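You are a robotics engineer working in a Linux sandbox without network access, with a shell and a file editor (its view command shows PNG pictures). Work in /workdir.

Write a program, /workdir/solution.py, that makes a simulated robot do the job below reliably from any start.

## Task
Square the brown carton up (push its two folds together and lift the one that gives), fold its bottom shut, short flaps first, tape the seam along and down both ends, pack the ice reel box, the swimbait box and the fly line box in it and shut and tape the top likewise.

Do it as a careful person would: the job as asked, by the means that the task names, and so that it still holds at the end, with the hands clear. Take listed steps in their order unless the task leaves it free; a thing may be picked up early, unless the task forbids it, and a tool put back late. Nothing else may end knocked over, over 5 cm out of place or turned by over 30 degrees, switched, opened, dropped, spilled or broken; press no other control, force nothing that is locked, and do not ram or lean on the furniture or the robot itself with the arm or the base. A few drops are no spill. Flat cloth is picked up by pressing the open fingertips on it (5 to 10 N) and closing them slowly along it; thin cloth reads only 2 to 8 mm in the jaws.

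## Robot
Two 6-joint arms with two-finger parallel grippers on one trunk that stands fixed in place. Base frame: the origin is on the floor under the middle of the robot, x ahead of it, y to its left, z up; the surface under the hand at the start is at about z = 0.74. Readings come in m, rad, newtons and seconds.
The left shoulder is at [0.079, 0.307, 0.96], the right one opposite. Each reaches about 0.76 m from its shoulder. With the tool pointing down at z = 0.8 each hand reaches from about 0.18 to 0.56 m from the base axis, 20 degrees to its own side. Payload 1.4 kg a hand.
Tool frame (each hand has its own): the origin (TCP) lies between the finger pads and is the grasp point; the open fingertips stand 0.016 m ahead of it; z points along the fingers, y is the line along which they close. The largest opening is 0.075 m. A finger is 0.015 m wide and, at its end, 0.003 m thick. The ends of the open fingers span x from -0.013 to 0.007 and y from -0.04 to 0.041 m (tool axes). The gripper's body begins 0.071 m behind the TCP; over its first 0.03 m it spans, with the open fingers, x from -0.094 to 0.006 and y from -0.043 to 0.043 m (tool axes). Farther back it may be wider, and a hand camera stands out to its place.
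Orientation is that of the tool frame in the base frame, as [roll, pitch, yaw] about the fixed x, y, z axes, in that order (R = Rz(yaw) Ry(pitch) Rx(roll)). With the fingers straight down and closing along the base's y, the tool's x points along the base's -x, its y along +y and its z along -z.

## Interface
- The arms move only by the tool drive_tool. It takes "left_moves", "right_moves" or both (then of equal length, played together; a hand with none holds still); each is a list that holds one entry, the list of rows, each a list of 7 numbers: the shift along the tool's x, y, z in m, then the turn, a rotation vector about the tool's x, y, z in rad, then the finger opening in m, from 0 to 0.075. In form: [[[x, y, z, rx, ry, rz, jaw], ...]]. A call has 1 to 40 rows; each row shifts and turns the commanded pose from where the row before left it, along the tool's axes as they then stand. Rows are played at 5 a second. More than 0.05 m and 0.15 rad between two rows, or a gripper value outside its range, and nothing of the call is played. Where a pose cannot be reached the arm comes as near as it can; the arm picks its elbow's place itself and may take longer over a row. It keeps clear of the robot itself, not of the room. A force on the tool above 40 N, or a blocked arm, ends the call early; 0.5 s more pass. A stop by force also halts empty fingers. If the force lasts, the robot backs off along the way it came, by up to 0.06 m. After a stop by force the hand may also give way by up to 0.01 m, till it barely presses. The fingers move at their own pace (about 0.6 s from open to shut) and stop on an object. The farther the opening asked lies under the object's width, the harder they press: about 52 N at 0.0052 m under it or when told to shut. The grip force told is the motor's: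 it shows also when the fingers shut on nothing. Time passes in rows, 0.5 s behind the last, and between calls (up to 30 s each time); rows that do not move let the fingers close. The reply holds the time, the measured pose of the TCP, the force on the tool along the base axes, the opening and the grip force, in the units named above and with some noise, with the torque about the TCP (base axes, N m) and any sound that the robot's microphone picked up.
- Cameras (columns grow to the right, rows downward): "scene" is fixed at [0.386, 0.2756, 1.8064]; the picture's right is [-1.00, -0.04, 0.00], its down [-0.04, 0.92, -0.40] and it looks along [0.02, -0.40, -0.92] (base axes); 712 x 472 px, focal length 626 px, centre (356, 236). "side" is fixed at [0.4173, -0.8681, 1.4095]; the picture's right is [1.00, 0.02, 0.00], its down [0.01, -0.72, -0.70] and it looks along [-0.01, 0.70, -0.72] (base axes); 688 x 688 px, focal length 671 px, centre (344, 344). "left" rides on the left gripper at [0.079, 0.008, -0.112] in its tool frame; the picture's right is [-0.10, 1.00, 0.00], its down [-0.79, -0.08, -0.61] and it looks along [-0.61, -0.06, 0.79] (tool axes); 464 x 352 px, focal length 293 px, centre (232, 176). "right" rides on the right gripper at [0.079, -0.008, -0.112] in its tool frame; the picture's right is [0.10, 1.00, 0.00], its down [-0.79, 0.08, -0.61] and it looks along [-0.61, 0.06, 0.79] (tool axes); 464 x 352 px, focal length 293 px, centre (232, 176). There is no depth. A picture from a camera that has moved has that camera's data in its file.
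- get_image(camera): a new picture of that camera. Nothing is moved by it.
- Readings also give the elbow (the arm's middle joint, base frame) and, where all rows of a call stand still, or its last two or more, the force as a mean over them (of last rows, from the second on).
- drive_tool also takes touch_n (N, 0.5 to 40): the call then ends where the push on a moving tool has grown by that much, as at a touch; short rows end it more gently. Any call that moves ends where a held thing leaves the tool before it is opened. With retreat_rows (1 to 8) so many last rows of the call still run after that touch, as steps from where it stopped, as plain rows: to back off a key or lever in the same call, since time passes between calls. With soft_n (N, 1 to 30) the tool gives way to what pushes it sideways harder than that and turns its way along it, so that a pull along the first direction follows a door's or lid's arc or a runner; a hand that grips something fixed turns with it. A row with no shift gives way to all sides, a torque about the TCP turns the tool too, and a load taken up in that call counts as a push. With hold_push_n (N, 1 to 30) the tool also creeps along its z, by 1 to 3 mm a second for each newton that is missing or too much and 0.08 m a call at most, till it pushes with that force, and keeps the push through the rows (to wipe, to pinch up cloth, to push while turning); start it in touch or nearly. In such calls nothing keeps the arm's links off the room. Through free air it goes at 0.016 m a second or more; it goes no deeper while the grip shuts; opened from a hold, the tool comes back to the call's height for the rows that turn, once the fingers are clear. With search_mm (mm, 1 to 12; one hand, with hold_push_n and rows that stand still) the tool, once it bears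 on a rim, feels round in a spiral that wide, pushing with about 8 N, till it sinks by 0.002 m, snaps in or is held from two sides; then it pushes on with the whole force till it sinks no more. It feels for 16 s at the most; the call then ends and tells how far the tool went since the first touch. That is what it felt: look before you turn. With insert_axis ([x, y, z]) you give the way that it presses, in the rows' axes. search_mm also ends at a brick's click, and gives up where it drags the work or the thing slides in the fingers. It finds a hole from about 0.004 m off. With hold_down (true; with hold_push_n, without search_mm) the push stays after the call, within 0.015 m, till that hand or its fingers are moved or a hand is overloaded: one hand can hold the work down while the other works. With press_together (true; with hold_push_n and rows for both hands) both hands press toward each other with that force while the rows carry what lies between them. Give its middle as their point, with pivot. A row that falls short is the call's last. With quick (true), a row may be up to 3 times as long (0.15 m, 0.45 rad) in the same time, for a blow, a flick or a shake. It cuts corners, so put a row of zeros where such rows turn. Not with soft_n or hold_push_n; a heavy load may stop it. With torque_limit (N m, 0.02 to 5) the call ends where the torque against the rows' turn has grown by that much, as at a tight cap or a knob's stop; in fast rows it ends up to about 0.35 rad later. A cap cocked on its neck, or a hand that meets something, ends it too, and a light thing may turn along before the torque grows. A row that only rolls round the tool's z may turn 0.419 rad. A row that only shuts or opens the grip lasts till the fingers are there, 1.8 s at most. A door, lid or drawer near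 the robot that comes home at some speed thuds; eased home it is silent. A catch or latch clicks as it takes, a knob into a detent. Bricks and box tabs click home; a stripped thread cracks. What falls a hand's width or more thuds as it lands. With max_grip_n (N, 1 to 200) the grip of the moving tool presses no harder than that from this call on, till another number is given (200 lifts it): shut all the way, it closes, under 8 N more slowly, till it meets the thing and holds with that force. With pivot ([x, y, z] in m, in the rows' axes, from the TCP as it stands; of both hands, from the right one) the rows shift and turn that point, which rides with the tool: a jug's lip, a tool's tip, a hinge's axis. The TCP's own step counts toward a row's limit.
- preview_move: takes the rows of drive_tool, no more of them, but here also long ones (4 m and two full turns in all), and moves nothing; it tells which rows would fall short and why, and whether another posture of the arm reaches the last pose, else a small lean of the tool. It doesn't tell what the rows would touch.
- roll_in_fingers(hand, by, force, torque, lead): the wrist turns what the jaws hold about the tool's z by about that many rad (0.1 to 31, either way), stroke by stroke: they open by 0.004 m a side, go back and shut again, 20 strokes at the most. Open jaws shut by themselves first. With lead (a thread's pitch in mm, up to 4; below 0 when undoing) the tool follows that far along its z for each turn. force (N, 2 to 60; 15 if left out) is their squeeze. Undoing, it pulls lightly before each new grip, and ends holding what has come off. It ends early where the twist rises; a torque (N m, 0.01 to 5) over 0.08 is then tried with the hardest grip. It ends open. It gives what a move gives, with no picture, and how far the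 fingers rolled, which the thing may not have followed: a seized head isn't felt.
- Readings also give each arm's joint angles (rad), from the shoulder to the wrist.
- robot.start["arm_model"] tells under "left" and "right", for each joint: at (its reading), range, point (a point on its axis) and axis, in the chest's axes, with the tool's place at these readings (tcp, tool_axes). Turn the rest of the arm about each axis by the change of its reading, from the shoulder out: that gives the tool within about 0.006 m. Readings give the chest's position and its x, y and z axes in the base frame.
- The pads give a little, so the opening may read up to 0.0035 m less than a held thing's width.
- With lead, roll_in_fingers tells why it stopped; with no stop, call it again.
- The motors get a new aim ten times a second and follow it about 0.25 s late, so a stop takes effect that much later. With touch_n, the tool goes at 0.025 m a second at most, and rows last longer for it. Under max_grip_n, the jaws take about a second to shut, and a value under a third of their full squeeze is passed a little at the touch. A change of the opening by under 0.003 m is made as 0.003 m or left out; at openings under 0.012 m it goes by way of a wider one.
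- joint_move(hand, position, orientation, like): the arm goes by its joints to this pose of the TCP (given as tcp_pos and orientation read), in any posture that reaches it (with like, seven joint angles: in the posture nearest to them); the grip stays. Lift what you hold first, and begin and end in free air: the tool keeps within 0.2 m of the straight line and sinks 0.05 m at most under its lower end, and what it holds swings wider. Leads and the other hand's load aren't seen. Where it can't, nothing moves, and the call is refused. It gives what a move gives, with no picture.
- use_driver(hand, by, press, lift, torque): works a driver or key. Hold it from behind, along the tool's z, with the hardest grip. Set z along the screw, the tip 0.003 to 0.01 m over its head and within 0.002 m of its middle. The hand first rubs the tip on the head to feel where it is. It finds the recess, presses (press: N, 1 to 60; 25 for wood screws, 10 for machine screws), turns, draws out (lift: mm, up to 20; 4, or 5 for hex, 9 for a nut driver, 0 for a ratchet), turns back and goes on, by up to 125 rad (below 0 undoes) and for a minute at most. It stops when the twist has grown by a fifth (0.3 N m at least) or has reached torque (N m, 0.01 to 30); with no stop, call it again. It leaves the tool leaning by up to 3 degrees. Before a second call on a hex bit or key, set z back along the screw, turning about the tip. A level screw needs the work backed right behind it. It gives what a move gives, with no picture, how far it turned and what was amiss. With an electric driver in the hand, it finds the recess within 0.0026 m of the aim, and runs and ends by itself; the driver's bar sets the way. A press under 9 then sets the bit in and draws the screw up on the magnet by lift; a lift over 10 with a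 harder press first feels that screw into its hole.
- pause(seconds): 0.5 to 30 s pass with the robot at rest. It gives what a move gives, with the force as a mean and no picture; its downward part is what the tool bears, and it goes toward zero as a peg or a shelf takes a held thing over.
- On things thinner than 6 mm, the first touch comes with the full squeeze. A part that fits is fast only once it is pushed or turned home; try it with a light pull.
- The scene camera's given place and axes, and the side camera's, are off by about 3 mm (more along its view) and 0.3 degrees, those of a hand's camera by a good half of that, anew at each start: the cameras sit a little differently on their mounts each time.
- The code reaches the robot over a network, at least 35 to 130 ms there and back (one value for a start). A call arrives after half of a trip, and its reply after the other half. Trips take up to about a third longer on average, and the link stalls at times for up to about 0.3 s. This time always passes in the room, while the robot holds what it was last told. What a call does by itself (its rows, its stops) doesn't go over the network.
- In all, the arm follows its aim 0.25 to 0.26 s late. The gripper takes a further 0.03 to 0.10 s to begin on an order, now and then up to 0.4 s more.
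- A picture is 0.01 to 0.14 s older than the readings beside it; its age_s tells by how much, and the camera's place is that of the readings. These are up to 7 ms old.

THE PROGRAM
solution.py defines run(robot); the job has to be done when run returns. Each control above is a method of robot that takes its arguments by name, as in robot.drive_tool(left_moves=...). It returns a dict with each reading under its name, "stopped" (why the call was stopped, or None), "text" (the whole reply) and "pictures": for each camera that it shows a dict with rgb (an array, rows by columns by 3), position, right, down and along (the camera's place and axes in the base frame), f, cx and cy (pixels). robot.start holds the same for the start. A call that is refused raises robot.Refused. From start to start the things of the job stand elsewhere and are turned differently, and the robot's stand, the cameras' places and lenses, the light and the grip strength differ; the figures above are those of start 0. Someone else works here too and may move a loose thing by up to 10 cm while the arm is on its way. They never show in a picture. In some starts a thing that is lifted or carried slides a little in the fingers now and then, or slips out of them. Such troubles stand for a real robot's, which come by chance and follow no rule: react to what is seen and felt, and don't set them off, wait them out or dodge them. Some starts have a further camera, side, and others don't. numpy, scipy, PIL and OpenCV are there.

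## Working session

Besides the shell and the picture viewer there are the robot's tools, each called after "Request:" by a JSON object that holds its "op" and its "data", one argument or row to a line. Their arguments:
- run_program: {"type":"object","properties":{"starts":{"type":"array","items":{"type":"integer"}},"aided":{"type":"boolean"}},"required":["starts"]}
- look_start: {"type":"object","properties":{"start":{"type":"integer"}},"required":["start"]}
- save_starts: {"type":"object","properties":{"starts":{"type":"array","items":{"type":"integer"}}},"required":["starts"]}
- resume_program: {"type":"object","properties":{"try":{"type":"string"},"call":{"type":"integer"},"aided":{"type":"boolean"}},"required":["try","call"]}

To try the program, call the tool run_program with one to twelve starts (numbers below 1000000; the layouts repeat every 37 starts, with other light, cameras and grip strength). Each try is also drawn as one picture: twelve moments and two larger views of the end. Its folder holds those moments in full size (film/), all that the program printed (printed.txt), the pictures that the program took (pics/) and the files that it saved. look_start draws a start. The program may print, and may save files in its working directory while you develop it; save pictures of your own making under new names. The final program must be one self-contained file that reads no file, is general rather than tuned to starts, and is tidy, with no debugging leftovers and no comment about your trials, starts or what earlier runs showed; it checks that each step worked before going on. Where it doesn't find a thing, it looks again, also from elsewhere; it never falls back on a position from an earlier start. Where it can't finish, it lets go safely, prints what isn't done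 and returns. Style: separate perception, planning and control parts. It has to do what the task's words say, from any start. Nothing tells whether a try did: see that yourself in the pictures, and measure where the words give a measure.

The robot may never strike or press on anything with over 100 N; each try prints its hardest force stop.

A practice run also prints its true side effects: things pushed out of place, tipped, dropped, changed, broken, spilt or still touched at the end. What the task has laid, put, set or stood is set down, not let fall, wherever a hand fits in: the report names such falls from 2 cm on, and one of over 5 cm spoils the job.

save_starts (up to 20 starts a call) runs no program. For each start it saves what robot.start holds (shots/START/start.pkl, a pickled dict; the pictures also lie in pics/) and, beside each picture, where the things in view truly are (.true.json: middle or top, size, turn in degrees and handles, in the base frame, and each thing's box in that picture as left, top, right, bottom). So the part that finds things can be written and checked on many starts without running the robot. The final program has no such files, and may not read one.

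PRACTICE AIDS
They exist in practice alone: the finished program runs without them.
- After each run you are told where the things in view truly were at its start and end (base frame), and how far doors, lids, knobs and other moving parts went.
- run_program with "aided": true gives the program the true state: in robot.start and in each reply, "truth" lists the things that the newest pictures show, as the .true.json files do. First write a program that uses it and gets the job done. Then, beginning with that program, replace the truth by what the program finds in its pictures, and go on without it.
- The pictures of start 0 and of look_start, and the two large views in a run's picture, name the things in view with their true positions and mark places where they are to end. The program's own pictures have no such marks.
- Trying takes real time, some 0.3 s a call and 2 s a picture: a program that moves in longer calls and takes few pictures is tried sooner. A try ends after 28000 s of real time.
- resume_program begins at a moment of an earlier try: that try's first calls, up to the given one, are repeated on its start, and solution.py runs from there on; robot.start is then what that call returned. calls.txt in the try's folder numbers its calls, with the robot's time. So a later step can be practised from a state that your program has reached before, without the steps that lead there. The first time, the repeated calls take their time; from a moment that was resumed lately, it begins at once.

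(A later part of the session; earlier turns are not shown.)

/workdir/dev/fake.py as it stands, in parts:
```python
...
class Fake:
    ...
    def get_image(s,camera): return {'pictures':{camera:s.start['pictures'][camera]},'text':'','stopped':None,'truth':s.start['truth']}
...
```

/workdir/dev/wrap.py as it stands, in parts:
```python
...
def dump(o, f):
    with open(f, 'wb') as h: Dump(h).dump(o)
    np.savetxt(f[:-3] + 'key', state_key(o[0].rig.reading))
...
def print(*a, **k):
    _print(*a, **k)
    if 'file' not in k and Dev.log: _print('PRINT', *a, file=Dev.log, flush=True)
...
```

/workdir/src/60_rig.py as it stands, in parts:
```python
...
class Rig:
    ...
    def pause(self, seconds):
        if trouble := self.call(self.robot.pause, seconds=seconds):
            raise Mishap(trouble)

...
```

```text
start 288: the program ran to its end; ended at 1340 s after 788 calls; force stops 0; side effects: none; picture: runs/127_start288/film.png
truly, at the start (base frame, m): brown carton middle [0.524, -0.171, 0.742], turned -87.0 degrees; ice reel box middle [0.404, 0.059, 0.76], turned -111.0 degrees; brown carton inside top [0.479, -0.173, 0.818], turned -87.0 degrees; swimbait box middle [0.574, 0.136, 0.755], turned -4.0 degrees; fly line box middle [0.66, 0.001, 0.757], turned 163.0 degrees; brown carton front bottom flap middle [0.435, -0.176, 0.742], turned to 0.0 degrees (shut 90.0, open 0.0); brown carton left bottom flap middle [0.437, -0.14, 0.748], turned to 0.0 degrees (shut 90.0, open 0.0); brown carton back bottom flap middle [0.442, -0.325, 0.751], turned to 0.0 degrees (shut 90.0, open 0.0); brown carton right bottom flap middle [0.447, -0.36, 0.744], turned to -0.0 degrees (shut 90.0, open 0.0); brown carton left wall middle [0.522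, -0.136, 0.748], turned to 2.0 degrees (shut 90.0, open 0.0); brown carton back wall middle [0.531, -0.321, 0.751], turned to 178.0 degrees (shut 90.0, open 0.0); brown carton right wall middle [0.532, -0.356, 0.744], turned to 2.0 degrees (shut 90.0, open 0.0); brown carton left top flap middle [0.607, -0.132, 0.748], turned to 0.0 degrees (shut 90.0, open 0.0); brown carton front top flap middle [0.612, -0.167, 0.742], turned to 0.0 degrees (shut 90.0, open 0.0); brown carton back top flap middle [0.619, -0.317, 0.751], turned to 0.0 degrees (shut 90.0, open 0.0); brown carton right top flap middle [0.617, -0.352, 0.744], turned to -0.0 degrees (shut 90.0, open 0.0)
truly, at the end (base frame, m): brown carton middle [0.471, -0.119, 0.792], turned -40.0 degrees; brown carton back top flap middle [0.402, -0.212, 0.843], turned to 90.3 degrees (shut 90.0, open 0.0); brown carton back wall middle [0.377, -0.241, 0.792], turned to 92.5 degrees (shut 90.0, open 0.0); brown carton right top flap middle [0.48, -0.228, 0.839], turned to 90.0 degrees (shut 90.0, open 0.0); brown carton left top flap middle [0.369, -0.132, 0.839], turned to 90.0 degrees (shut 90.0, open 0.0); brown carton front top flap middle [0.446, -0.148, 0.843], turned to 90.3 degrees (shut 90.0, open 0.0)
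truly, parts that move: brown carton front bottom flap turns from 90 (shut) to 0 (open) degrees: 0 at the start, -1.5 to 90.3 on the way, 90 at the end; brown carton left bottom flap turns from 90 (shut) to 0 (open) degrees: 0 at the start, -5.3 to 148.5 on the way, 89.7 at the end; brown carton back bottom flap turns from 90 (shut) to 0 (open) degrees: 0 at the start, 0 to 90.3 on the way, 90 at the end; brown carton right bottom flap turns from 90 (shut) to 0 (open) degrees: -0 at the start, -0.1 to 146.1 on the way, 89.7 at the end; brown carton left wall turns from 90 (shut) to 0 (open) degrees: 2 at the start, 2 to 135 on the way, 87.5 at the end; brown carton back wall turns from 90 (shut) to 0 (open) degrees: 178 at the start, 45 to 178 on the way, 92.5 at the end; brown carton right wall turns from 90 (shut) to 0 (open) degrees: 2 at the start, 2 to 135 on the way, 87.5 at the end; brown carton left top flap turns from 90 (shut) to 0 (open) degrees: 0 at the start, -1.3 to 143.9 on the way, 90 at the end
trying again: the ice reel box has slipped out of the fingers
trying again: the brown carton is not where it was
The carton is packed and taped shut.

start 289: the program ran to its end; ended at 1208 s after 694 calls; force stops 0; side effects: none; picture: runs/127_start289/film.png
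truly, at the start (base frame, m): brown carton middle [0.417, -0.142, 0.742], turned -68.0 degrees; ice reel box middle [0.37, 0.036, 0.76], turned -176.0 degrees; brown carton inside top [0.376, -0.159, 0.818], turned -68.0 degrees; swimbait box middle [0.33, 0.151, 0.755], turned 127.0 degrees; fly line box middle [0.546, 0.108, 0.757], turned 106.0 degrees; brown carton front bottom flap middle [0.335, -0.175, 0.742], turned to 0.0 degrees (shut 90.0, open 0.0); brown carton left bottom flap middle [0.325, -0.141, 0.748], turned to 0.0 degrees (shut 90.0, open 0.0); brown carton left wall middle [0.404, -0.109, 0.748], turned to 2.0 degrees (shut 90.0, open 0.0); brown carton back bottom flap middle [0.391, -0.314, 0.751], turned to 0.0 degrees (shut 90.0, open 0.0); brown carton back wall middle [0.474, -0.281, 0.751], turned to 178.0 degrees (shut 90.0, open 0.0); brown carton right bottom flap middle [0.408, -0.345, 0.744], turned to -0.0 degrees (shut 90.0, open 0.0); brown carton left top flap middle [0.483, -0.078, 0.748], turned to 0.0 degrees (shut 90.0, open 0.0); brown carton right wall middle [0.487, -0.314, 0.744], turned to 2.0 degrees (shut 90.0, open 0.0); brown carton front top flap middle [0.5, -0.109, 0.742], turned to 0.0 degrees (shut 90.0, open 0.0); brown carton back top flap middle [0.556, -0.247, 0.751], turned to 0.0 degrees (shut 90.0, open 0.0); brown carton right top flap middle [0.566, -0.281, 0.744], turned to -0.0 degrees (shut 90.0, open 0.0)
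truly, at the end (base frame, m): brown carton middle [0.471, -0.125, 0.792], turned -40.0 degrees; brown carton back top flap middle [0.402, -0.217, 0.843], turned to 90.3 degrees (shut 90.0, open 0.0); brown carton back wall middle [0.377, -0.246, 0.792], turned to 92.2 degrees (shut 90.0, open 0.0); red tape gun middle [0.416, -0.546, 0.769], turned 11.0 degrees; brown carton right top flap middle [0.48, -0.234, 0.839], turned to 90.0 degrees (shut 90.0, open 0.0); brown carton left top flap middle [0.368, -0.137, 0.839], turned to 90.0 degrees (shut 90.0, open 0.0); brown carton front top flap middle [0.447, -0.154, 0.843], turned to 90.3 degrees (shut 90.0, open 0.0); brown carton right wall middle [0.51, -0.257, 0.792], turned to 87.8 degrees (shut 90.0, open 0.0); brown carton back bottom flap middle [0.402, -0.217, 0.742], turned to 90.0 degrees (shut 90.0, open 0.0); brown carton left wall middle [0.338, -0.114, 0.792], turned to 87.8 degrees (shut 90.0, open 0.0)
truly, parts that move: brown carton front bottom flap turns from 90 (shut) to 0 (open) degrees: 0 at the start, 0 to 90.3 on the way, 90 at the end; brown carton left bottom flap turns from 90 (shut) to 0 (open) degrees: 0 at the start, -5.2 to 145.3 on the way, 89.7 at the end; brown carton left wall turns from 90 (shut) to 0 (open) degrees: 2 at the start, 2 to 135 on the way, 87.8 at the end; brown carton back bottom flap turns from 90 (shut) to 0 (open) degrees: 0 at the start, -0.7 to 90.4 on the way, 90 at the end; brown carton back wall turns from 90 (shut) to 0 (open) degrees: 178 at the start, 45 to 178 on the way, 92.2 at the end; brown carton right bottom flap turns from 90 (shut) to 0 (open) degrees: -0 at the start, -0 to 145.9 on the way, 89.7 at the end; brown carton left top flap turns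 from 90 (shut) to 0 (open) degrees: 0 at the start, 0 to 146.3 on the way, 90 at the end; brown carton right wall turns from 90 (shut) to 0 (open) degrees: 2 at the start, 2 to 135 on the way, 87.8 at the end
The carton is packed and taped shut.

start 291: the program ran to its end; ended at 1221 s after 691 calls; force stops 0; side effects: none; picture: runs/127_start291/film.png
truly, at the start (base frame, m): brown carton middle [0.299, -0.189, 0.742], turned -76.0 degrees; ice reel box middle [0.257, 0.108, 0.76], turned -31.0 degrees; brown carton inside top [0.255, -0.2, 0.818], turned -76.0 degrees; swimbait box middle [0.437, 0.033, 0.755], turned -17.0 degrees; fly line box middle [0.391, 0.136, 0.757], turned -99.0 degrees; brown carton back wall middle [0.336, -0.334, 0.751], turned to 178.0 degrees (shut 90.0, open 0.0); brown carton left wall middle [0.29, -0.155, 0.748], turned to 2.0 degrees (shut 90.0, open 0.0); brown carton front bottom flap middle [0.213, -0.211, 0.742], turned to 0.0 degrees (shut 90.0, open 0.0); brown carton back bottom flap middle [0.25, -0.356, 0.751], turned to 0.0 degrees (shut 90.0, open 0.0); brown carton left bottom flap middle [0.208, -0.176, 0.748], turned to 0.0 degrees (shut 90.0, open 0.0); brown carton front top flap middle [0.385, -0.167, 0.742], turned to 0.0 degrees (shut 90.0, open 0.0); brown carton back top flap middle [0.422, -0.312, 0.751], turned to 0.0 degrees (shut 90.0, open 0.0); brown carton left top flap middle [0.372, -0.134, 0.748], turned to 0.0 degrees (shut 90.0, open 0.0); brown carton right top flap middle [0.427, -0.347, 0.744], turned to -0.0 degrees (shut 90.0, open 0.0); red tape gun middle [0.414, -0.596, 0.769], turned 10.0 degrees; carton leaflet middle [0.724, -0.348, 0.873], turned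 -100.0 degrees
truly, at the end (base frame, m): brown carton middle [0.46, -0.117, 0.792], turned -39.0 degrees; brown carton back top flap middle [0.393, -0.211, 0.843], turned to 90.3 degrees (shut 90.0, open 0.0); brown carton right top flap middle [0.471, -0.226, 0.839], turned to 90.2 degrees (shut 90.0, open 0.0); brown carton back wall middle [0.369, -0.241, 0.792], turned to 92.4 degrees (shut 90.0, open 0.0); brown carton left top flap middle [0.358, -0.132, 0.839], turned to 90.0 degrees (shut 90.0, open 0.0); brown carton front top flap middle [0.436, -0.147, 0.843], turned to 90.3 degrees (shut 90.0, open 0.0); brown carton right wall middle [0.502, -0.249, 0.792], turned to 87.6 degrees (shut 90.0, open 0.0); brown carton left wall middle [0.327, -0.109, 0.792], turned to 87.6 degrees (shut 90.0, open 0.0); red tape gun middle [0.392, -0.596, 0.769], turned 23.0 degrees; brown carton front bottom flap middle [0.436, -0.147, 0.742], turned to 90.0 degrees (shut 90.0, open 0.0)
truly, parts that move: brown carton back wall turns from 90 (shut) to 0 (open) degrees: 178 at the start, 45 to 178 on the way, 92.4 at the end; brown carton left wall turns from 90 (shut) to 0 (open) degrees: 2 at the start, 2 to 135 on the way, 87.6 at the end; brown carton front bottom flap turns from 90 (shut) to 0 (open) degrees: 0 at the start, -1.5 to 90.3 on the way, 90 at the end; brown carton back bottom flap turns from 90 (shut) to 0 (open) degrees: 0 at the start, 0 to 90.3 on the way, 90 at the end; brown carton left bottom flap turns from 90 (shut) to 0 (open) degrees: 0 at the start, -5.2 to 148.9 on the way, 89.7 at the end; brown carton front top flap turns from 90 (shut) to 0 (open) degrees: 0 at the start, 0 to 90.3 on the way, 90.3 at the end; brown carton back top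 flap turns from 90 (shut) to 0 (open) degrees: 0 at the start, -0.8 to 90.4 on the way, 90.3 at the end; brown carton left top flap turns from 90 (shut) to 0 (open) degrees: 0 at the start, 0 to 143.7 on the way, 90 at the end
The carton is packed and taped shut.

start 292: the program ran to its end; ended at 892 s after 498 calls; force stops 0; side effects: none; picture: runs/127_start292/film.png
truly, at the start (base frame, m): brown carton middle [0.41, -0.089, 0.742], turned -74.0 degrees; ice reel box middle [0.363, 0.174, 0.76], turned 144.0 degrees; brown carton inside top [0.368, -0.101, 0.818], turned -74.0 degrees; swimbait box middle [0.467, 0.174, 0.755], turned -87.0 degrees; fly line box middle [0.579, 0.172, 0.757], turned -174.0 degrees; brown carton left bottom flap middle [0.319, -0.078, 0.748], turned to 0.0 degrees (shut 90.0, open 0.0); brown carton front bottom flap middle [0.325, -0.113, 0.742], turned to 0.0 degrees (shut 90.0, open 0.0); brown carton left wall middle [0.401, -0.055, 0.748], turned to 2.0 degrees (shut 90.0, open 0.0); brown carton back bottom flap middle [0.366, -0.257, 0.751], turned to 0.0 degrees (shut 90.0, open 0.0); brown carton back wall middle [0.452, -0.233, 0.751], turned to 178.0 degrees (shut 90.0, open 0.0); brown carton left top flap middle [0.482, -0.032, 0.748], turned to 0.0 degrees (shut 90.0, open 0.0); brown carton front top flap middle [0.496, -0.064, 0.742], turned to 0.0 degrees (shut 90.0, open 0.0); brown carton back top flap middle [0.537, -0.208, 0.751], turned to 0.0 degrees (shut 90.0, open 0.0)
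truly, at the end (base frame, m): brown carton middle [0.464, -0.138, 0.866], turned 143.0 degrees; ice reel box middle [0.365, 0.273, 0.76], turned -126.0 degrees; brown carton inside top [0.417, -0.199, 0.911], turned 143.0 degrees; swimbait box middle [0.466, 0.249, 0.755], turned 63.0 degrees; fly line box middle [0.579, 0.172, 0.757], turned -174.0 degrees; brown carton back wall middle [0.366, -0.256, 0.866], turned to 92.6 degrees (shut 90.0, open 0.0); brown carton back bottom flap middle [0.382, -0.234, 0.943], turned to 46.4 degrees (shut 90.0, open 0.0); brown carton back top flap middle [0.366, -0.255, 0.778], turned to 0.8 degrees (shut 90.0, open 0.0); red tape gun middle [0.532, -0.485, 0.789], turned -48.0 degrees; brown carton right bottom flap middle [0.355, -0.153, 0.913], turned to 89.7 degrees (shut 90.0, open 0.0); brown carton left bottom flap middle [0.474, -0.24, 0.913], turned to 89.7 degrees (shut 90.0, open 0.0)
truly, parts that move: brown carton left bottom flap turns from 90 (shut) to 0 (open) degrees: 0 at the start, -5.2 to 148.8 on the way, 89.7 at the end; brown carton front bottom flap turns from 90 (shut) to 0 (open) degrees: 0 at the start, -1 to 82.3 on the way, 46.1 at the end; brown carton left wall turns from 90 (shut) to 0 (open) degrees: 2 at the start, 2 to 135 on the way, 87.4 at the end; brown carton back bottom flap turns from 90 (shut) to 0 (open) degrees: 0 at the start, 0 to 82.2 on the way, 46.4 at the end; brown carton back wall turns from 90 (shut) to 0 (open) degrees: 178 at the start, 45 to 178 on the way, 92.6 at the end; brown carton left top flap turns from 90 (shut) to 0 (open) degrees: 0 at the start, 0 to 0 on the way, -0 at the end; brown carton front top flap turns from 90 (shut) to 0 (open) degrees: 0 at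 the start, 0 to 4.1 on the way, 2.1 at the end; brown carton back top flap turns from 90 (shut) to 0 (open) degrees: 0 at the start, 0 to 3.3 on the way, 0.8 at the end
trying again: the tape gun has slipped out of the fingers
trying again: the arms find no way to reach the tape gun
trying again: something holds the right hand back
trying again: the tape gun is not where it was
Giving up: too many attempts have failed. Not done: taping the bottom, turning the carton over, packing the ice reel box, packing the swimbait box, packing the fly line box, folding the top's short flaps, folding the top's long flaps, taping the top, putting the tape gun back.

start 293: the program ran to its end; ended at 1393 s after 818 calls; force stops 0; side effects: none; picture: runs/127_start293/film.png
truly, at the start (base frame, m): ice reel box middle [0.438, 0.042, 0.76], turned -73.0 degrees; brown carton inside top [0.418, -0.188, 0.818], turned -80.0 degrees; swimbait box middle [0.539, 0.193, 0.755], turned 119.0 degrees; fly line box middle [0.695, 0.133, 0.757], turned 84.0 degrees; brown carton front bottom flap middle [0.375, -0.196, 0.742], turned to 0.0 degrees (shut 90.0, open 0.0); brown carton left bottom flap middle [0.372, -0.161, 0.748], turned to 0.0 degrees (shut 90.0, open 0.0); brown carton back bottom flap middle [0.402, -0.343, 0.751], turned to 0.0 degrees (shut 90.0, open 0.0); brown carton left wall middle [0.456, -0.145, 0.748], turned to 2.0 degrees (shut 90.0, open 0.0); brown carton right bottom flap middle [0.412, -0.377, 0.744], turned to -0.0 degrees (shut 90.0, open 0.0); brown carton back wall middle [0.489, -0.327, 0.751], turned to 178.0 degrees (shut 90.0, open 0.0); brown carton right wall middle [0.495, -0.362, 0.744], turned to 2.0 degrees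 (shut 90.0, open 0.0); brown carton left top flap middle [0.539, -0.13, 0.748], turned to 0.0 degrees (shut 90.0, open 0.0); brown carton front top flap middle [0.549, -0.164, 0.742], turned to 0.0 degrees (shut 90.0, open 0.0); brown carton back top flap middle [0.576, -0.311, 0.751], turned to 0.0 degrees (shut 90.0, open 0.0); brown carton right top flap middle [0.579, -0.347, 0.744], turned to -0.0 degrees (shut 90.0, open 0.0); red tape gun middle [0.514, -0.546, 0.769], turned 10.0 degrees
truly, at the end (base frame, m): brown carton middle [0.48, -0.128, 0.792], turned -41.0 degrees; brown carton back top flap middle [0.409, -0.219, 0.843], turned to 90.3 degrees (shut 90.0, open 0.0); brown carton right top flap middle [0.487, -0.237, 0.839], turned to 90.2 degrees (shut 90.0, open 0.0); brown carton back wall middle [0.384, -0.248, 0.792], turned to 92.3 degrees (shut 90.0, open 0.0); brown carton left top flap middle [0.377, -0.138, 0.839], turned to 90.0 degrees (shut 90.0, open 0.0); brown carton front top flap middle [0.455, -0.157, 0.843], turned to 90.3 degrees (shut 90.0, open 0.0); brown carton right wall middle [0.516, -0.261, 0.792], turned to 87.7 degrees (shut 90.0, open 0.0); brown carton left wall middle [0.348, -0.114, 0.792], turned to 87.7 degrees (shut 90.0, open 0.0); brown carton back bottom flap middle [0.409, -0.219, 0.742], turned to 90.0 degrees (shut 90.0, open 0.0)
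truly, parts that move: brown carton front bottom flap turns from 90 (shut) to 0 (open) degrees: 0 at the start, -0.9 to 90.3 on the way, 90.2 at the end; brown carton left bottom flap turns from 90 (shut) to 0 (open) degrees: 0 at the start, -5.3 to 147.9 on the way, 89.7 at the end; brown carton back bottom flap turns from 90 (shut) to 0 (open) degrees: 0 at the start, 0 to 90.3 on the way, 90 at the end; brown carton left wall turns from 90 (shut) to 0 (open) degrees: 2 at the start, 2 to 135 on the way, 87.7 at the end; brown carton right bottom flap turns from 90 (shut) to 0 (open) degrees: -0 at the start, -0.5 to 148.1 on the way, 89.7 at the end; brown carton back wall turns from 90 (shut) to 0 (open) degrees: 178 at the start, 45 to 178 on the way, 92.3 at the end; brown carton right wall turns from 90 (shut) to 0 (open) degrees: 2 at the start, 2 to 135 on the way, 87.7 at the end; brown carton left top flap turns from 90 (shut) to 0 (open) degrees: 0 at the start, 0 to 143.7 on the way, 90 at the end
trying again: the swimbait box is not where it was
The carton is packed and taped shut.

start 294: the program ran to its end; ended at 1278 s after 744 calls; force stops 1, the hardest at 42 N; side effects: none; picture: runs/127_start294/film.png
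truly, at the start (base frame, m): brown carton middle [0.528, -0.221, 0.742], turned -106.0 degrees; ice reel box middle [0.439, -0.015, 0.76], turned -160.0 degrees; brown carton inside top [0.485, -0.208, 0.818], turned -106.0 degrees; swimbait box middle [0.505, 0.137, 0.755], turned -147.0 degrees; fly line box middle [0.573, 0.009, 0.757], turned 54.0 degrees; brown carton back bottom flap middle [0.401, -0.34, 0.751], turned to 0.0 degrees (shut 90.0, open 0.0); brown carton front bottom flap middle [0.443, -0.196, 0.742], turned to 0.0 degrees (shut 90.0, open 0.0); brown carton left bottom flap middle [0.456, -0.163, 0.748], turned to 0.0 degrees (shut 90.0, open 0.0); brown carton back wall middle [0.486, -0.365, 0.751], turned to 178.0 degrees (shut 90.0, open 0.0); brown carton left wall middle [0.538, -0.187, 0.748], turned to 2.0 degrees (shut 90.0, open 0.0); brown carton back top flap middle [0.571, -0.39, 0.751], turned to 0.0 degrees (shut 90.0, open 0.0); brown carton front top flap middle [0.613, -0.246, 0.742], turned to 0.0 degrees (shut 90.0, open 0.0); brown carton left top flap middle [0.62, -0.211, 0.748], turned to 0.0 degrees (shut 90.0, open 0.0); red tape gun middle [0.464, -0.596, 0.769], turned 10.0 degrees
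truly, at the end (base frame, m): brown carton middle [0.464, -0.125, 0.792], turned -39.0 degrees; brown carton back wall middle [0.374, -0.25, 0.792], turned to 92.6 degrees (shut 90.0, open 0.0); brown carton back top flap middle [0.397, -0.22, 0.843], turned to 90.3 degrees (shut 90.0, open 0.0); brown carton right top flap middle [0.476, -0.235, 0.839], turned to 90.1 degrees (shut 90.0, open 0.0); red tape gun middle [0.46, -0.595, 0.769], turned 10.0 degrees; brown carton left top flap middle [0.362, -0.14, 0.839], turned to 90.0 degrees (shut 90.0, open 0.0); brown carton right wall middle [0.506, -0.257, 0.792], turned to 87.4 degrees (shut 90.0, open 0.0); brown carton front top flap middle [0.44, -0.155, 0.843], turned to 90.3 degrees (shut 90.0, open 0.0); brown carton left wall middle [0.331, -0.118, 0.792], turned to 87.4 degrees (shut 90.0, open 0.0); brown carton front bottom flap middle [0.44, -0.155, 0.742], turned to 90.0 degrees (shut 90.0, open 0.0)
truly, parts that move: brown carton back bottom flap turns from 90 (shut) to 0 (open) degrees: 0 at the start, -0.3 to 90.3 on the way, 90 at the end; brown carton front bottom flap turns from 90 (shut) to 0 (open) degrees: 0 at the start, 0 to 90.3 on the way, 90 at the end; brown carton left bottom flap turns from 90 (shut) to 0 (open) degrees: 0 at the start, -5.3 to 148.7 on the way, 89.7 at the end; brown carton back wall turns from 90 (shut) to 0 (open) degrees: 178 at the start, 45 to 178 on the way, 92.6 at the end; brown carton left wall turns from 90 (shut) to 0 (open) degrees: 2 at the start, 2 to 135 on the way, 87.4 at the end; brown carton back top flap turns from 90 (shut) to 0 (open) degrees: 0 at the start, -1.5 to 90.4 on the way, 90.3 at the end; brown carton front top flap turns from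 90 (shut) to 0 (open) degrees: 0 at the start, -0.1 to 90.3 on the way, 90.3 at the end; brown carton left top flap turns from 90 (shut) to 0 (open) degrees: 0 at the start, 0 to 143.8 on the way, 90 at the end
trying again: stopped in row 2 (right hand): the force on the tool passed its limit at 42 N (the readings are from after the stop); the commanded pose is now the measured one
The carton is packed and taped shut.
```

```bash
cd /workdir; sed -n 1,194p src/60_rig.py
```

```text
# ----------------------------------------------------------------------------------------------
# Control: the arms
# ----------------------------------------------------------------------------------------------

ROW_TIME, MOST_ROWS = 0.2, 40


def thinned(start, path, shift, turn):
    """Few of a way's poses, with about this shift or turn between them."""
    poses = np.array([start, *path])
    distance, angle = gap(poses[:-1], poses[1:])
    cost = np.append(0, np.cumsum(np.maximum(np.maximum(distance / shift, angle / turn), 1e-6)))
    places = np.interp(np.linspace(0, cost[-1], int(np.ceil(1.05 * cost[-1])) + 1)[1:], cost, np.arange(len(poses)))
    return [between(poses[k], poses[k + 1], place - k)
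            for place, k in zip(places, np.minimum(places.astype(int), len(poses) - 2))]


class Rig:
    """The robot, driven by the true poses of its hands."""

    def __init__(self, robot, scene):
        self.robot, self.scene, self.reading = robot, scene, robot.start
        self.calibration = Calibration(robot.start)
        self.sent = {hand: read_pose(robot.start, hand) for hand in HANDS}
        self.openings = dict.fromkeys(HANDS, OPEN)
        self.held, self.fallen, self.heard = {}, set(), []
        eyes = [picture["position"] for camera, picture in robot.start["pictures"].items() if camera not in HANDS]
        self.rests = {hand: plan_rest(hand, eyes) for hand in HANDS}

    def at(self, hand):
        return self.calibration.true(hand, read_pose(self.reading, hand))

    def gap(self, hand):
        return self.reading[hand + "_finger_gap"]

    def force(self, hand):
        return np.array(self.reading[hand + "_contact_force"])

    def borne(self, hand):
        """How far a hand stays above where it was sent, which tells how hard it bears on something."""
        return (read_pose(self.reading, hand) - self.sent[hand])[2, 3]

    def load(self, hand):
        if hand in self.held:
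            name, grip = self.held[hand]
            return self.scene.things[name].load(grip)

    def balls(self, hand):
        return arm_balls(hand, self.at(hand), self.gap(hand), self.load(hand))

    def view(self, camera, picture=None):
        picture = picture or self.robot.get_image(camera=camera)["pictures"][camera]
        return View(camera, picture, self.calibration, [arm_balls(h, self.at(h), self.gap(h)) for h in HANDS])

    def bearing(self, hand, tools):
        """The poses to aim at, so that a heavy load does not pull the hand down from these."""
        name, grip = self.held.get(hand, (None, None))
        return pressing(hand, tools, GUN_WEIGHT * Z, apply(inverse(grip), GUN_WEIGHT_POINT)) if name == GUN else tools

    def follow(self, paths, speed=0.1, spin=0.6, still=0, **options):
        """Move hands together through equally many poses each. Gives whether a wanted touch has ended the move."""
        aims = {hand: np.array([self.sent[hand], *self.calibration.read(hand, self.bearing(hand, np.array(path)))])
                for hand, path in paths.items()}
        distance, angle = np.max([gap(path[:-1], path[1:]) for path in aims.values()], axis=0)
        counts = np.ceil(np.maximum(distance / speed, angle / spin) / ROW_TIME - 0.02).astype(int)
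        steps = [(k, (n + 1) / count) for k, count in enumerate(counts) for n in range(count)]
        steps += [(len(counts) - 1, 1)] * max(still, not steps)
        for first in range(0, len(steps), MOST_ROWS):
            moves = {}
            for hand, path in aims.items():
                rows = []
                for k, share in steps[first:first + MOST_ROWS]:
                    aim = between(path[k], path[k + 1], share)
                    step, self.sent[hand] = inverse(self.sent[hand]) @ aim, aim
                    rows.append([float(value) for value in (*step[:3, 3], *rotvec_of(step), self.openings[hand])])
                moves[hand + "_moves"] = [rows]
            trouble = self.call(self.robot.drive_tool, **moves, **options)
            if trouble:
                self.sent.update({hand: read_pose(self.reading, hand) for hand in paths})
                if "touch_n" in options and "as was asked" in trouble:
                    return True
                raise Mishap(trouble)
        return False

    def lower(self, hand, tools, leeway=0.008):
        """Take a hand gently down through some poses; it may bear on something only at about the last one's height."""
        if self.follow({hand: tools}, 0.03, touch_n=10) and self.at(hand)[2, 3] > tools[-1][2, 3] + leeway:
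            raise Mishap(f"the {hand} hand has met something on its way down")

    def call(self, control, **arguments):
        """Gives what has cut the call short, if anything."""
        try:
            self.reading = control(**arguments)
        except self.robot.Refused as refusal:
            return "refused: " + str(refusal)
        lines, trouble = self.reading["text"].split("\n"), self.reading["stopped"]
        self.heard += [sound for line in lines if line.startswith("heard") for sound in re.findall(r"\w+", line)]
        if trouble:
            self.sent = {hand: read_pose(self.reading, hand) for hand in HANDS}
        for hand, (name, grip) in list(self.held.items()):
            thing, frame = self.scene.things[name], self.at(hand) @ inverse(grip)
            if self.gap(hand) < 0.012 or f"({hand} hand): the held thing left" in str(trouble):
                self.fallen.add(self.release(hand))
                frame, trouble = thing.resting(frame), f"the {name} has slipped out of the fingers"
            self.scene.put(at(thing, frame))
        return trouble or next((line for line in lines if "out of reach" in line), None)

    def hold(self, hand, name, grip, tool):
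        """Note that a hand has taken a thing with its tool at a pose, and give the pose at which the thing lay."""
        self.held[hand] = name, grip
        self.fallen.discard(name)
        return tool @ inverse(grip)

    def release(self, hand):
        """Note that a hand carries its load no longer, and give the load's name."""
        return self.held.pop(hand)[0]

    def play(self, *strokes, **manner):
        return self.follow({stroke.hand: stroke.aims() for stroke in strokes}, **manner)

    def pause(self, seconds):
        if trouble := self.call(self.robot.pause, seconds=seconds):
            raise Mishap(trouble)

    def set_fingers(self, hand, opening, force=200, rows=4):
        self.openings[hand] = opening
        trouble = self.call(self.robot.drive_tool, max_grip_n=force,
                            **{hand + "_moves": [[[0.0] * 6 + [float(opening)]] * rows]})
        if trouble and "left the tool" not in trouble:
            raise Mishap(trouble)

    def rooms(self, hand, opening):
        """The clearances of an arm from each thing, the table and the robot, as a function of its tool's poses."""
        load, other = self.load(hand), self.balls(OTHER[hand])
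        scene = self.scene.without(*[name for name, _ in self.held.values()])
        groups = [scene.blocks(*set(scene.things) - {name}) for name in scene.things] + [[TABLE_BLOCK]]
        groups += [scene.carton.blocks()] if CARTON in scene.things else []

        def rooms(tools):
            balls = arm_balls(hand, tools, opening, load)
            from_things = [clearance(balls, group) for group in groups]
            return np.stack([*from_things, own_room(balls), spacing(balls, other) - 0.03], -1)

        return rooms

    def travel(self, hand, goal, opening=None):
        """Take a hand through free air to a pose; the other arm makes way if it has to."""
        opening = self.openings[hand] if opening is None else opening
        self.make_way(hand, [goal])
        rooms = self.rooms(hand, self.gap(hand) if hand in self.held else max(opening, self.gap(hand)))
        path = free_path(hand, self.at(hand), goal, rooms)
        if path is None:
            raise Mishap(f"the {hand} arm finds no free way")
        self.openings[hand] = opening
        speed, spin = (0.16, 0.55) if hand in self.held else (0.24, 0.72)
        self.follow({hand: thinned(self.at(hand), path, speed * ROW_TIME, spin * ROW_TIME)}, speed, spin, still=1)
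        distance, angle = gap(self.sent[hand], read_pose(self.reading, hand))
        if distance > 0.02 and hand not in self.held:
            raise Mishap(f"something holds the {hand} hand back")
        if (distance > 0.004 or angle > 2 * DEG) and hand not in self.held:
            self.sent[hand] = read_pose(self.reading, hand)
            self.follow({hand: [goal]}, still=1)

    def make_way(self, hand, tools):
        """Draw the other arm back if it is idle and near any of these poses."""
        other = OTHER[hand]
        near = spacing(arm_balls(hand, np.array(tools), OPEN, self.load(hand)), self.balls(other)).min() < 0.06
        if near and other not in self.held and not self.resting(other):
            self.rest(other)

    def resting(self, hand):
        return gap(self.at(hand), self.rests[hand])[0] < 0.03

    def rest(self, *hands):
        for hand in hands:
            if not self.resting(hand):
                self.travel(hand, self.rests[hand])

    def withdraw(self):
        """Stop pressing with both hands at once, and back each out of whatever it has stopped in."""
        with contextlib.suppress(Mishap):
            self.follow({hand: [self.at(hand)] for hand in HANDS}, 0.06)
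        scene = self.scene.without(*[name for name, _ in self.held.values()])
        for hand in HANDS:
            if hand not in self.held and self.reading[hand + "_gripper_force"] > 2 and self.gap(hand) > BOARD / 3:
                self.set_fingers(hand, min(self.gap(hand) + 0.025, OPEN))
        for hand in sorted(HANDS, key=lambda hand: hand not in self.held):
            if self.rooms(hand, self.gap(hand))(self.at(hand)).min() < 0.02:
                way = plan_withdrawal(scene, hand, self.at(hand), self.gap(hand), self.balls(OTHER[hand]),
                                      self.load(hand))
                with contextlib.suppress(Mishap):
                    self.follow({hand: [way]}, 0.06)
```

```bash
cd /workdir && awk '{printf "%s:%s:%s ", $1, $2, substr($4,1,5)} END {print ""}' <(sed -n '470,575p' runs/127_start285/calls.txt); ls runs/127_start285/pics | awk -F_ '$1>470' | tr '\n' ' '; ls runs/127_start285/film
```

```text
470:804.1:get_i 471:804.2:get_i 472:804.4:get_i 473:809.4:drive 474:809.5:get_i 475:812.7:drive 476:813.7:drive 477:813.8:get_i 478:813.9:get_i 479:814.0:get_i 480:817.3:drive 481:817.4:get_i 482:823.1:drive 483:824.1:drive 484:826.9:drive 485:827.9:drive 486:832.3:drive 487:832.4:get_i 488:832.5:get_i 489:832.8:get_i 490:832.9:get_i 491:833.1:get_i 492:838.1:drive 493:838.2:get_i 494:841.7:drive 495:842.7:drive 496:842.8:get_i 497:842.9:get_i 498:843.0:get_i 499:846.2:drive 500:846.3:get_i 501:852.1:drive 502:853.3:drive 503:856.1:drive 504:860.5:drive 505:860.6:get_i 506:860.7:get_i 507:861.0:get_i 508:861.1:get_i 509:861.3:get_i 510:866.4:drive 511:866.4:get_i 512:869.9:drive 513:869.9:get_i 514:870.0:get_i 515:870.1:get_i 516:873.4:drive 517:873.5:get_i 518:879.2:drive 519:880.2:drive 520:882.8:drive 521:887.2:drive 522:887.3:get_i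 523:887.4:get_i 524:887.7:get_i 525:887.8:get_i 526:887.9:get_i 527:892.9:drive 528:893.0:get_i 529:896.4:drive 530:896.5:get_i 531:896.6:get_i 532:896.7:get_i 533:899.9:drive 534:900.0:get_i 535:905.5:drive 536:906.6:drive 537:909.2:drive 538:910.2:drive 539:914.6:drive 540:914.7:get_i 541:914.8:get_i 542:915.1:get_i 543:915.2:get_i 544:915.3:get_i 545:920.3:drive 546:920.6:get_i 547:924.0:drive 548:925.0:drive 549:925.1:get_i 550:925.2:get_i 551:925.3:get_i 552:928.4:drive 553:928.5:get_i 554:934.0:drive 555:935.0:drive 556:937.6:drive 557:938.6:drive 558:943.0:drive 559:943.1:get_i 560:943.2:get_i 561:943.5:get_i 562:943.6:get_i 563:943.7:get_i 564:948.7:drive 565:948.8:get_i 566:952.2:drive 567:953.2:drive 568:953.3:get_i 569:953.4:get_i 570:953.5:get_i 571:956.5:drive 572:956.6:get_i 573:958.1:drive 574:960.9:drive 575:965.3:drive 
471_left.json 471_left.png 476_scene.json 476_scene.png 477_side.json 477_side.png 478_scene.json 478_scene.png 479_side.json 479_side.png 480_right.json 480_right.png 482_right.json 482_right.png 484_left.json 484_left.png 485_scene.json 485_scene.png 486_side.json 486_side.png 488_left.json 488_left.png 494_scene.json 494_scene.png 495_side.json 495_side.png 496_scene.json 496_scene.png 497_side.json 497_side.png 498_right.json 498_right.png 500_right.json 500_right.png 503_left.json 503_left.png 504_scene.json 504_scene.png 505_side.json 505_side.png 507_left.json 507_left.png 513_scene.json 513_scene.png 514_side.json 514_side.png 515_scene.json 515_scene.png 516_side.json 516_side.png 517_right.json 517_right.png 519_right.json 519_right.png 522_left.json 522_left.png 523_scene.json 523_scene.png 524_side.json 524_side.png 526_left.json 526_left.png 531_scene.json 531_scene.png 532_side.json 532_side.png 533_scene.json 533_scene.png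 534_side.json 534_side.png 535_right.json 535_right.png 537_right.json 537_right.png 539_left.json 539_left.png 540_scene.json 540_scene.png 541_side.json 541_side.png 543_left.json 543_left.png 548_scene.json 548_scene.png 549_side.json 549_side.png 550_scene.json 550_scene.png 551_side.json 551_side.png 552_right.json 552_right.png 554_right.json 554_right.png 556_left.json 556_left.png 557_scene.json 557_scene.png 558_side.json 558_side.png 560_left.json 560_left.png 566_scene.json 566_scene.png 567_side.json 567_side.png 568_scene.json 568_scene.png 569_side.json 569_side.png 570_right.json 570_right.png 572_right.json 572_right.png 575_left.json 575_left.png 576_scene.json 576_scene.png 577_side.json 577_side.png 579_left.json 579_left.png 585_scene.json 585_scene.png 586_side.json 586_side.png 587_scene.json 587_scene.png 588_side.json 588_side.png 589_right.json 589_right.png 591_right.json 591_right.png 594_left.json 594_left.png 595_scene.json 595_scene.png 596_side.json 596_side.png 598_left.json 598_left.png 00_0s.png
01_171s.png
02_440s.png
03_585s.png
04_634s.png
05_717s.png
06_776s.png
07_804s.png
08_843s.png
09_887s.png
10_943s.png
11_965s.png
```

```bash
cd /workdir && R=runs/127_start285; python3 dev/mont.py v/b.jpg 3 440 $R/film/08_843s.png $R/pics/513_scene.png $R/pics/514_side.png $R/pics/517_right.png $R/pics/522_left.png $R/pics/526_left.png; sed -n 1,119p src/25_clearance.py | sed -n 60,119p; cat dev/load.py
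```

```text
                   spacing(outer, balls[..., UPPER_LINK, :]) - 0.02], axis=0)


def joint_line(start, end, step=0.04):
    count = int(np.ceil(np.abs((end - start) * (1, 1, 1, 0.6, 0.5, 0.4)).max() / step)) + 1
    return np.linspace(start, end, count + 1)[1:]


def shortened(line, tools_along, is_open, random, rounds=150):
    """A way by the joints with its detours cut, a few joints at a time."""
    def length(joints):
        tools = tools_along(joints)
        distance, angle = gap(tools[:-1], tools[1:])
        return np.sum(distance * (1 + 10 * np.maximum(tools[1:, 2, 3] - 1.05, 0)) + 0.1 * angle)

    for _ in range(rounds):
        first, last = np.sort(random.choice(len(line), 2, replace=False))
        part = line[first:last + 1]
        trial = part + random.choice([0, 0.4, 1], 6) * (np.linspace(part[0], part[-1], len(part)) - part)
        if length(trial) < length(part) - 0.002 and is_open(trial):
            line[first:last + 1] = trial
    return line


def free_path(hand, start, goal, rooms, wanted=0.025, attempts=1500):
    """Tool poses along a way by the joints that keeps all of rooms(tools) over the wanted clearance, or None.

    Close to either end the way may be as tight as that end is.
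    """
    def tools_along(line):
        return base @ arm_forward(hand, line)[0]

    def is_open(line):
        tools = tools_along(line)
        need = np.min([least + 0.25 * np.maximum(gap(tools, end)[0] - 0.03, -0.008)[:, None]
                       for end, least in tight], axis=0)
        ahead = dot(apply(tools, WRIST_IN_TOOL) - ARM_BASE[hand], swung(X, Y, line[:, 0]))
        return ahead.min() > 0.08 and np.all(rooms(tools) >= np.minimum(need, wanted))

    base, offsets = ARM_ERRORS[hand]
    low, high = JOINT_LOW + offsets, JOINT_HIGH + offsets
    ends = [np.clip(arm_posture(hand, inverse(base) @ tool)[0], low + 0.02, high - 0.02) for tool in (start, goal)]
    tight = [(tool, rooms(tool)) for tool in (start, goal, *map(tools_along, ends))]
    if is_open(joint_line(*ends)):
        return [*tools_along(joint_line(*ends)), goal]
    random, trees = np.random.default_rng(0), [[[end]] for end in ends]
    for attempt in range(attempts):
        grown, other = trees[attempt % 2], trees[1 - attempt % 2]
        branch = grown[random.integers(len(grown))]
        step = random.normal(size=6) * (0.5, 0.5, 0.5, 1, 1, 1) - (0, 0.3, 0.2, 0, 0, 0)
        joints = np.clip(branch[-1] + step * random.choice([0.1, 0.3, 0.6]), low + 0.1, high - 0.1)
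        if is_open(joint_line(branch[-1], joints)):
            grown.append(branch + [joints])
            for twig in sorted(other, key=lambda b: np.linalg.norm(b[-1] - joints))[:2]:
                if is_open(joint_line(joints, twig[-1])):
                    way = (grown[-1] + twig[::-1])[::1 - 2 * (attempt % 2)]
                    line = np.vstack([way[0], *map(joint_line, way, way[1:])])
                    return [*tools_along(shortened(line, tools_along, is_open, random)[1:]), goal]
    return None

import sys,glob,time,json
exec(''.join(open(f).read() for f in sorted(glob.glob('/workdir/src/*.py')))+"RESUME='';STOP_BEFORE=99;NO_SIDE=0;KEEP_VIEWS=0;SPLIT=''\n"+open('/workdir/dev/wrap.py').read())
Dev.log=open('/dev/null','w')
class NoCal:
    def camera(s,c,g): return g
def plain_view(f):
    p=json.load(open(f[:-4]+'.json'));p['rgb']=cv2.imread(f)[...,::-1];return View(f[:-4].split('_')[-1],p,NoCal(),[])
```

View /workdir/v/b.jpg

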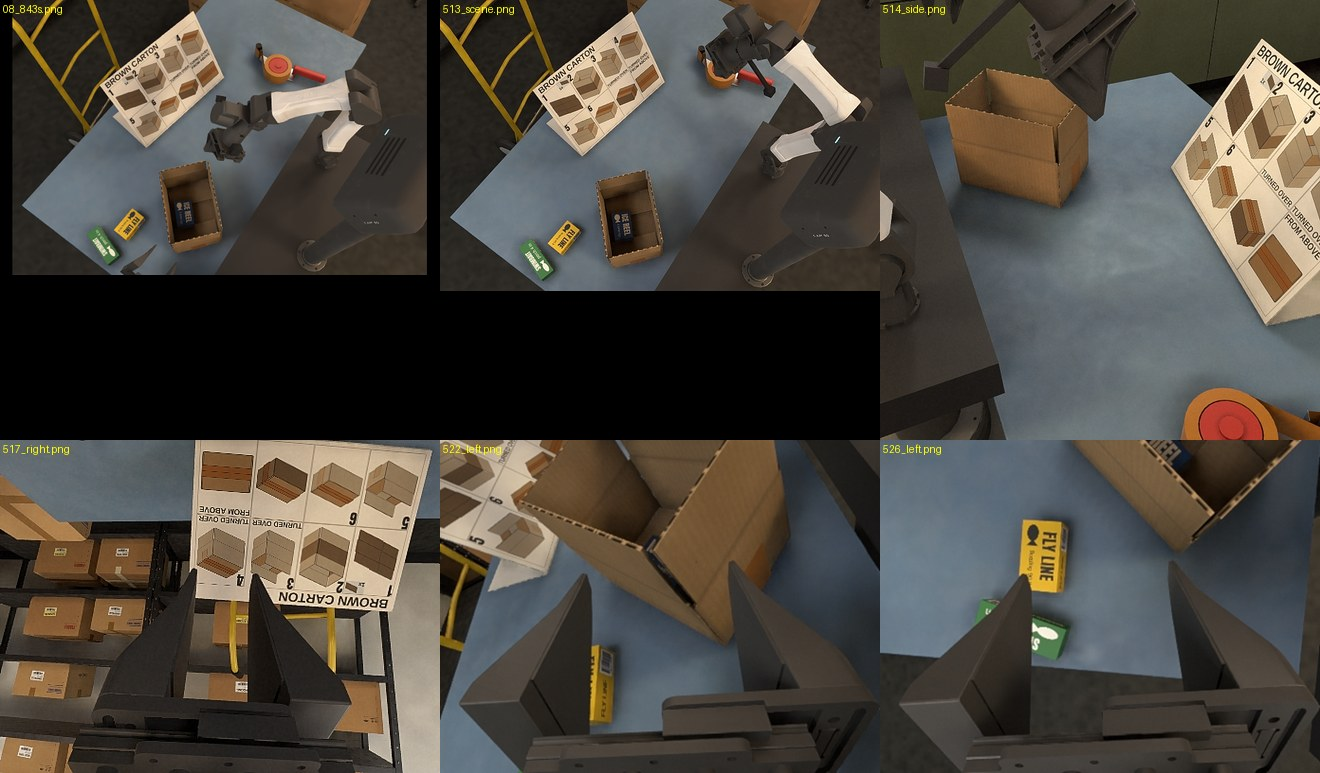

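```bash
cd /workdir && cat > solution.py <<'P'
import pickle
def run(robot):
    r = robot.start
    print(r["text"])
    pickle.dump({k: v for k, v in r.items() if k != "pictures"}, open("reading.pkl", "wb"))
    for cam in ("scene", "left", "side"):
        robot.get_image(camera=cam)
    print(robot.pause(seconds=2)["text"])
P
R=runs/127_start292; awk '{printf "%s:%s:%s ", $1, $2, substr($4,1,3)} END {print ""}' <(sed -n '250,498p' $R/calls.txt | grep -v get_image); ls $R/film | tr '\n' ' '
```

```text
253:476.0:dri 254:480.6:pau 255:483.4:dri 259:489.8:dri 261:492.8:dri 265:499.6:dri 269:501.7:dri 270:503.7:dri 271:505.3:dri 272:506.9:dri 273:508.3:dri 274:509.3:dri 275:510.9:dri 276:512.3:dri 280:518.3:dri 284:520.4:dri 285:522.4:dri 286:523.8:dri 287:528.3:dri 288:529.1:dri 289:532.3:dri 290:535.1:dri 296:539.5:dri 298:543.0:dri 302:546.7:dri 304:550.3:dri 305:553.3:dri 308:558.6:dri 310:564.0:dri 314:569.0:dri 317:572.5:dri 319:579.2:dri 320:580.8:dri 326:585.2:dri 328:588.7:dri 332:592.6:dri 334:596.4:dri 335:599.4:dri 338:604.8:dri 340:610.6:dri 344:616.1:dri 347:624.7:dri 348:625.9:dri 349:628.1:dri 350:632.0:dri 356:636.3:dri 358:639.8:dri 362:643.5:dri 364:647.3:dri 365:650.3:dri 368:656.0:dri 370:661.4:dri 374:671.1:dri 378:680.2:dri 379:682.0:dri 380:684.5:dri 384:692.2:dri 388:701.3:dri 389:702.7:dri 390:705.4:dri 394:710.4:dri 398:719.8:dri 399:720.8:dri 400:722.5:dri 404:726.5:dri 408:729.9:dri 409:733.5:dri 415:738.0:dri 417:741.5:dri 421:745.3:dri 423:750.8:dri 427:757.5:dri 428:758.5:dri 432:767.6:dri 433:768.8:dri 434:770.9:dri 435:771.9:dri 439:776.1:dri 440:779.7:dri 441:780.7:dri 444:790.1:dri 445:791.1:dri 447:802.0:dri 451:809.6:dri 452:811.6:dri 456:823.1:dri 460:830.8:dri 461:833.4:dri 465:840.4:dri 469:842.5:dri 470:844.3:dri 471:845.8:dri 472:849.8:dri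 473:851.2:dri 474:852.0:dri 475:853.6:dri 476:854.8:dri 480:861.9:dri 484:864.0:dri 485:866.0:dri 486:867.4:dri 487:873.2:dri 488:874.6:dri 489:875.6:dri 490:877.4:dri 491:878.8:dri 492:881.2:dri 493:885.5:dri 497:889.0:dri 498:892.4:dri 
00_0s.png 01_137s.png 02_329s.png 03_460s.png 04_569s.png 05_616s.png 06_692s.png 07_734s.png 08_772s.png 09_812s.png 10_855s.png 11_892s.png 
```

Request:
{"op": "resume_program", "data": {
  "try": "127_start285",
  "call": 501
}}

```text
start 285: the program ran to its end; ended at 855 s after 4 calls; force stops 0; side effects: none; picture: runs/128_start285/film.png
truly, at the start (base frame, m): brown carton middle [0.41, -0.18, 0.742], turned -101.0 degrees; ice reel box middle [0.309, 0.175, 0.76], turned 73.0 degrees; brown carton inside top [0.366, -0.171, 0.818], turned -101.0 degrees; swimbait box middle [0.257, -0.04, 0.755], turned -105.0 degrees; fly line box middle [0.534, 0.068, 0.757], turned 28.0 degrees; brown carton back bottom flap middle [0.294, -0.31, 0.751], turned to 0.0 degrees (shut 90.0, open 0.0); brown carton back wall middle [0.381, -0.327, 0.751], turned to 178.0 degrees (shut 90.0, open 0.0); brown carton right bottom flap middle [0.291, -0.345, 0.744], turned to -0.0 degrees (shut 90.0, open 0.0); brown carton front bottom flap middle [0.322, -0.163, 0.742], turned to 0.0 degrees (shut 90.0, open 0.0); brown carton left bottom flap middle [0.333, -0.129, 0.748], turned to 0.0 degrees (shut 90.0, open 0.0); brown carton right wall middle [0.374, -0.362, 0.744], turned to 2.0 degrees (shut 90.0, open 0.0); brown carton left wall middle [0.416, -0.145, 0.748], turned to 2.0 degrees (shut 90.0, open 0.0); brown carton back top flap middle [0.468, -0.344, 0.751], turned to 0.0 degrees (shut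 90.0, open 0.0); brown carton right top flap middle [0.458, -0.378, 0.744], turned to -0.0 degrees (shut 90.0, open 0.0); brown carton front top flap middle [0.497, -0.197, 0.742], turned to 0.0 degrees (shut 90.0, open 0.0); brown carton left top flap middle [0.5, -0.162, 0.748], turned to 0.0 degrees (shut 90.0, open 0.0)
truly, at the end (base frame, m): brown carton middle [0.391, 0.133, 0.792], turned -45.0 degrees; ice reel box middle [0.358, 0.096, 0.767], turned 134.0 degrees; brown carton inside top [0.337, 0.078, 0.748], turned -45.0 degrees; swimbait box middle [0.519, 0.322, 0.755], turned -16.0 degrees; fly line box middle [0.49, 0.223, 0.757], turned 87.0 degrees; brown carton right top flap middle [0.419, -0.003, 0.877], turned to -0.1 degrees (shut 90.0, open 0.0); brown carton back top flap middle [0.287, 0.018, 0.881], turned to -1.3 degrees (shut 90.0, open 0.0); brown carton right wall middle [0.419, -0.003, 0.792], turned to 87.4 degrees (shut 90.0, open 0.0); brown carton back wall middle [0.288, 0.019, 0.792], turned to 92.6 degrees (shut 90.0, open 0.0); brown carton front top flap middle [0.391, 0.132, 0.881], turned to 1.2 degrees (shut 90.0, open 0.0); brown carton right bottom flap middle [0.391, 0.023, 0.746], turned to 89.9 degrees (shut 90.0, open 0.0); brown carton back bottom flap middle [0.315, 0.046, 0.742], turned to 90.2 degrees (shut 90.0, open 0.0); brown carton left top flap middle [0.26, 0.154, 0.877], turned to 0.0 degrees (shut 90.0, open 0.0); brown carton front bottom flap middle [0.364, 0.106, 0.742], turned to 90.3 degrees (shut 90.0, open 0.0); brown carton left wall middle [0.26, 0.154, 0.792], turned to 87.4 degrees (shut 90.0, open 0.0); brown carton left bottom flap middle [0.288, 0.129, 0.746], turned to 89.9 degrees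 (shut 90.0, open 0.0)
truly, parts that move: brown carton back bottom flap turns from 90 (shut) to 0 (open) degrees: 0 at the start, -1.3 to 90.3 on the way, 90.2 at the end; brown carton back wall turns from 90 (shut) to 0 (open) degrees: 178 at the start, 45 to 178 on the way, 92.6 at the end; brown carton right bottom flap turns from 90 (shut) to 0 (open) degrees: -0 at the start, -0 to 147 on the way, 89.9 at the end; brown carton front bottom flap turns from 90 (shut) to 0 (open) degrees: 0 at the start, -1.5 to 90.3 on the way, 90.3 at the end; brown carton left bottom flap turns from 90 (shut) to 0 (open) degrees: 0 at the start, -5.3 to 148 on the way, 89.9 at the end; brown carton right wall turns from 90 (shut) to 0 (open) degrees: 2 at the start, 2 to 135 on the way, 87.4 at the end; brown carton left wall turns from 90 (shut) to 0 (open) degrees: 2 at the start, 2 to 135 on the way, 87.4 at the end; brown carton back top flap turns from 90 (shut) to 0 (open) degrees: 0 at the start, -1.6 to 1.9 on the way, -1.3 at the end
clock: 852.1
left_tcp_pos: [0.5664, 0.3149, 0.8216]
left_orientation: [3.119, 0.115, 2.889]
left_contact_force: [-3.8, 1.0, -0.8]
left_moment: [-0.02, -0.24, 0.03]
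left_finger_gap: 0.075
left_gripper_force: 0.0
left_joint angles: [-0.01, 1.23, 0.0, 0.513, 1.281, 1.562, -0.262]
left_elbow: [0.329, 0.3032, 1.0482]
right_tcp_pos: [0.3689, -0.0787, 0.9722]
right_orientation: [-2.511, 0.209, -0.658]
right_contact_force: [-0.4, 0.4, -0.4]
right_moment: [0.02, 0.02, -0.01]
right_finger_gap: 0.0295
right_gripper_force: 0.1
right_joint angles: [0.574, -0.096, 0.0, 2.094, 0.579, 1.208, -1.735]
right_elbow: [0.0559, -0.303, 1.2229]
left joints allow a turn about the tool's z of: [1.745, -2.269]
chest position: [0.0001, 0.0, 0.96]
chest axes: [[1.0, 0.0, 0.0], [0.0, 1.0, 0.0], [0.0, 0.0, 1.0]]
stops so far: 1
clock: 855.0
left_tcp_pos: [0.5739, 0.3153, 0.8179]
left_orientation: [3.112, 0.143, 2.889]
left_contact_force: [-7.2, 0.5, -1.4]
left_mean force: [-5.13, -0.03, -0.92]
left_moment: [-0.04, -0.34, -0.02]
left_finger_gap: 0.075
left_gripper_force: 0.1
left_joint angles: [-0.01, 1.236, 0.0, 0.515, 1.246, 1.562, -0.262]
left_elbow: [0.3291, 0.3029, 1.0471]
right_tcp_pos: [0.3689, -0.0787, 0.9721]
right_orientation: [-2.511, 0.209, -0.658]
right_contact_force: [0.7, 0.5, 0.8]
right_mean force: [-0.13, -0.3, 0.22]
right_moment: [0.02, 0.03, -0.04]
right_finger_gap: 0.0295
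right_gripper_force: 0.1
right_joint angles: [0.574, -0.096, 0.0, 2.094, 0.579, 1.208, -1.735]
right_elbow: [0.0559, -0.303, 1.2229]
chest position: [0.0001, 0.0, 0.96]
chest axes: [[1.0, 0.0, 0.0], [0.0, 1.0, 0.0], [0.0, 0.0, 1.0]]
stops so far: 1
```

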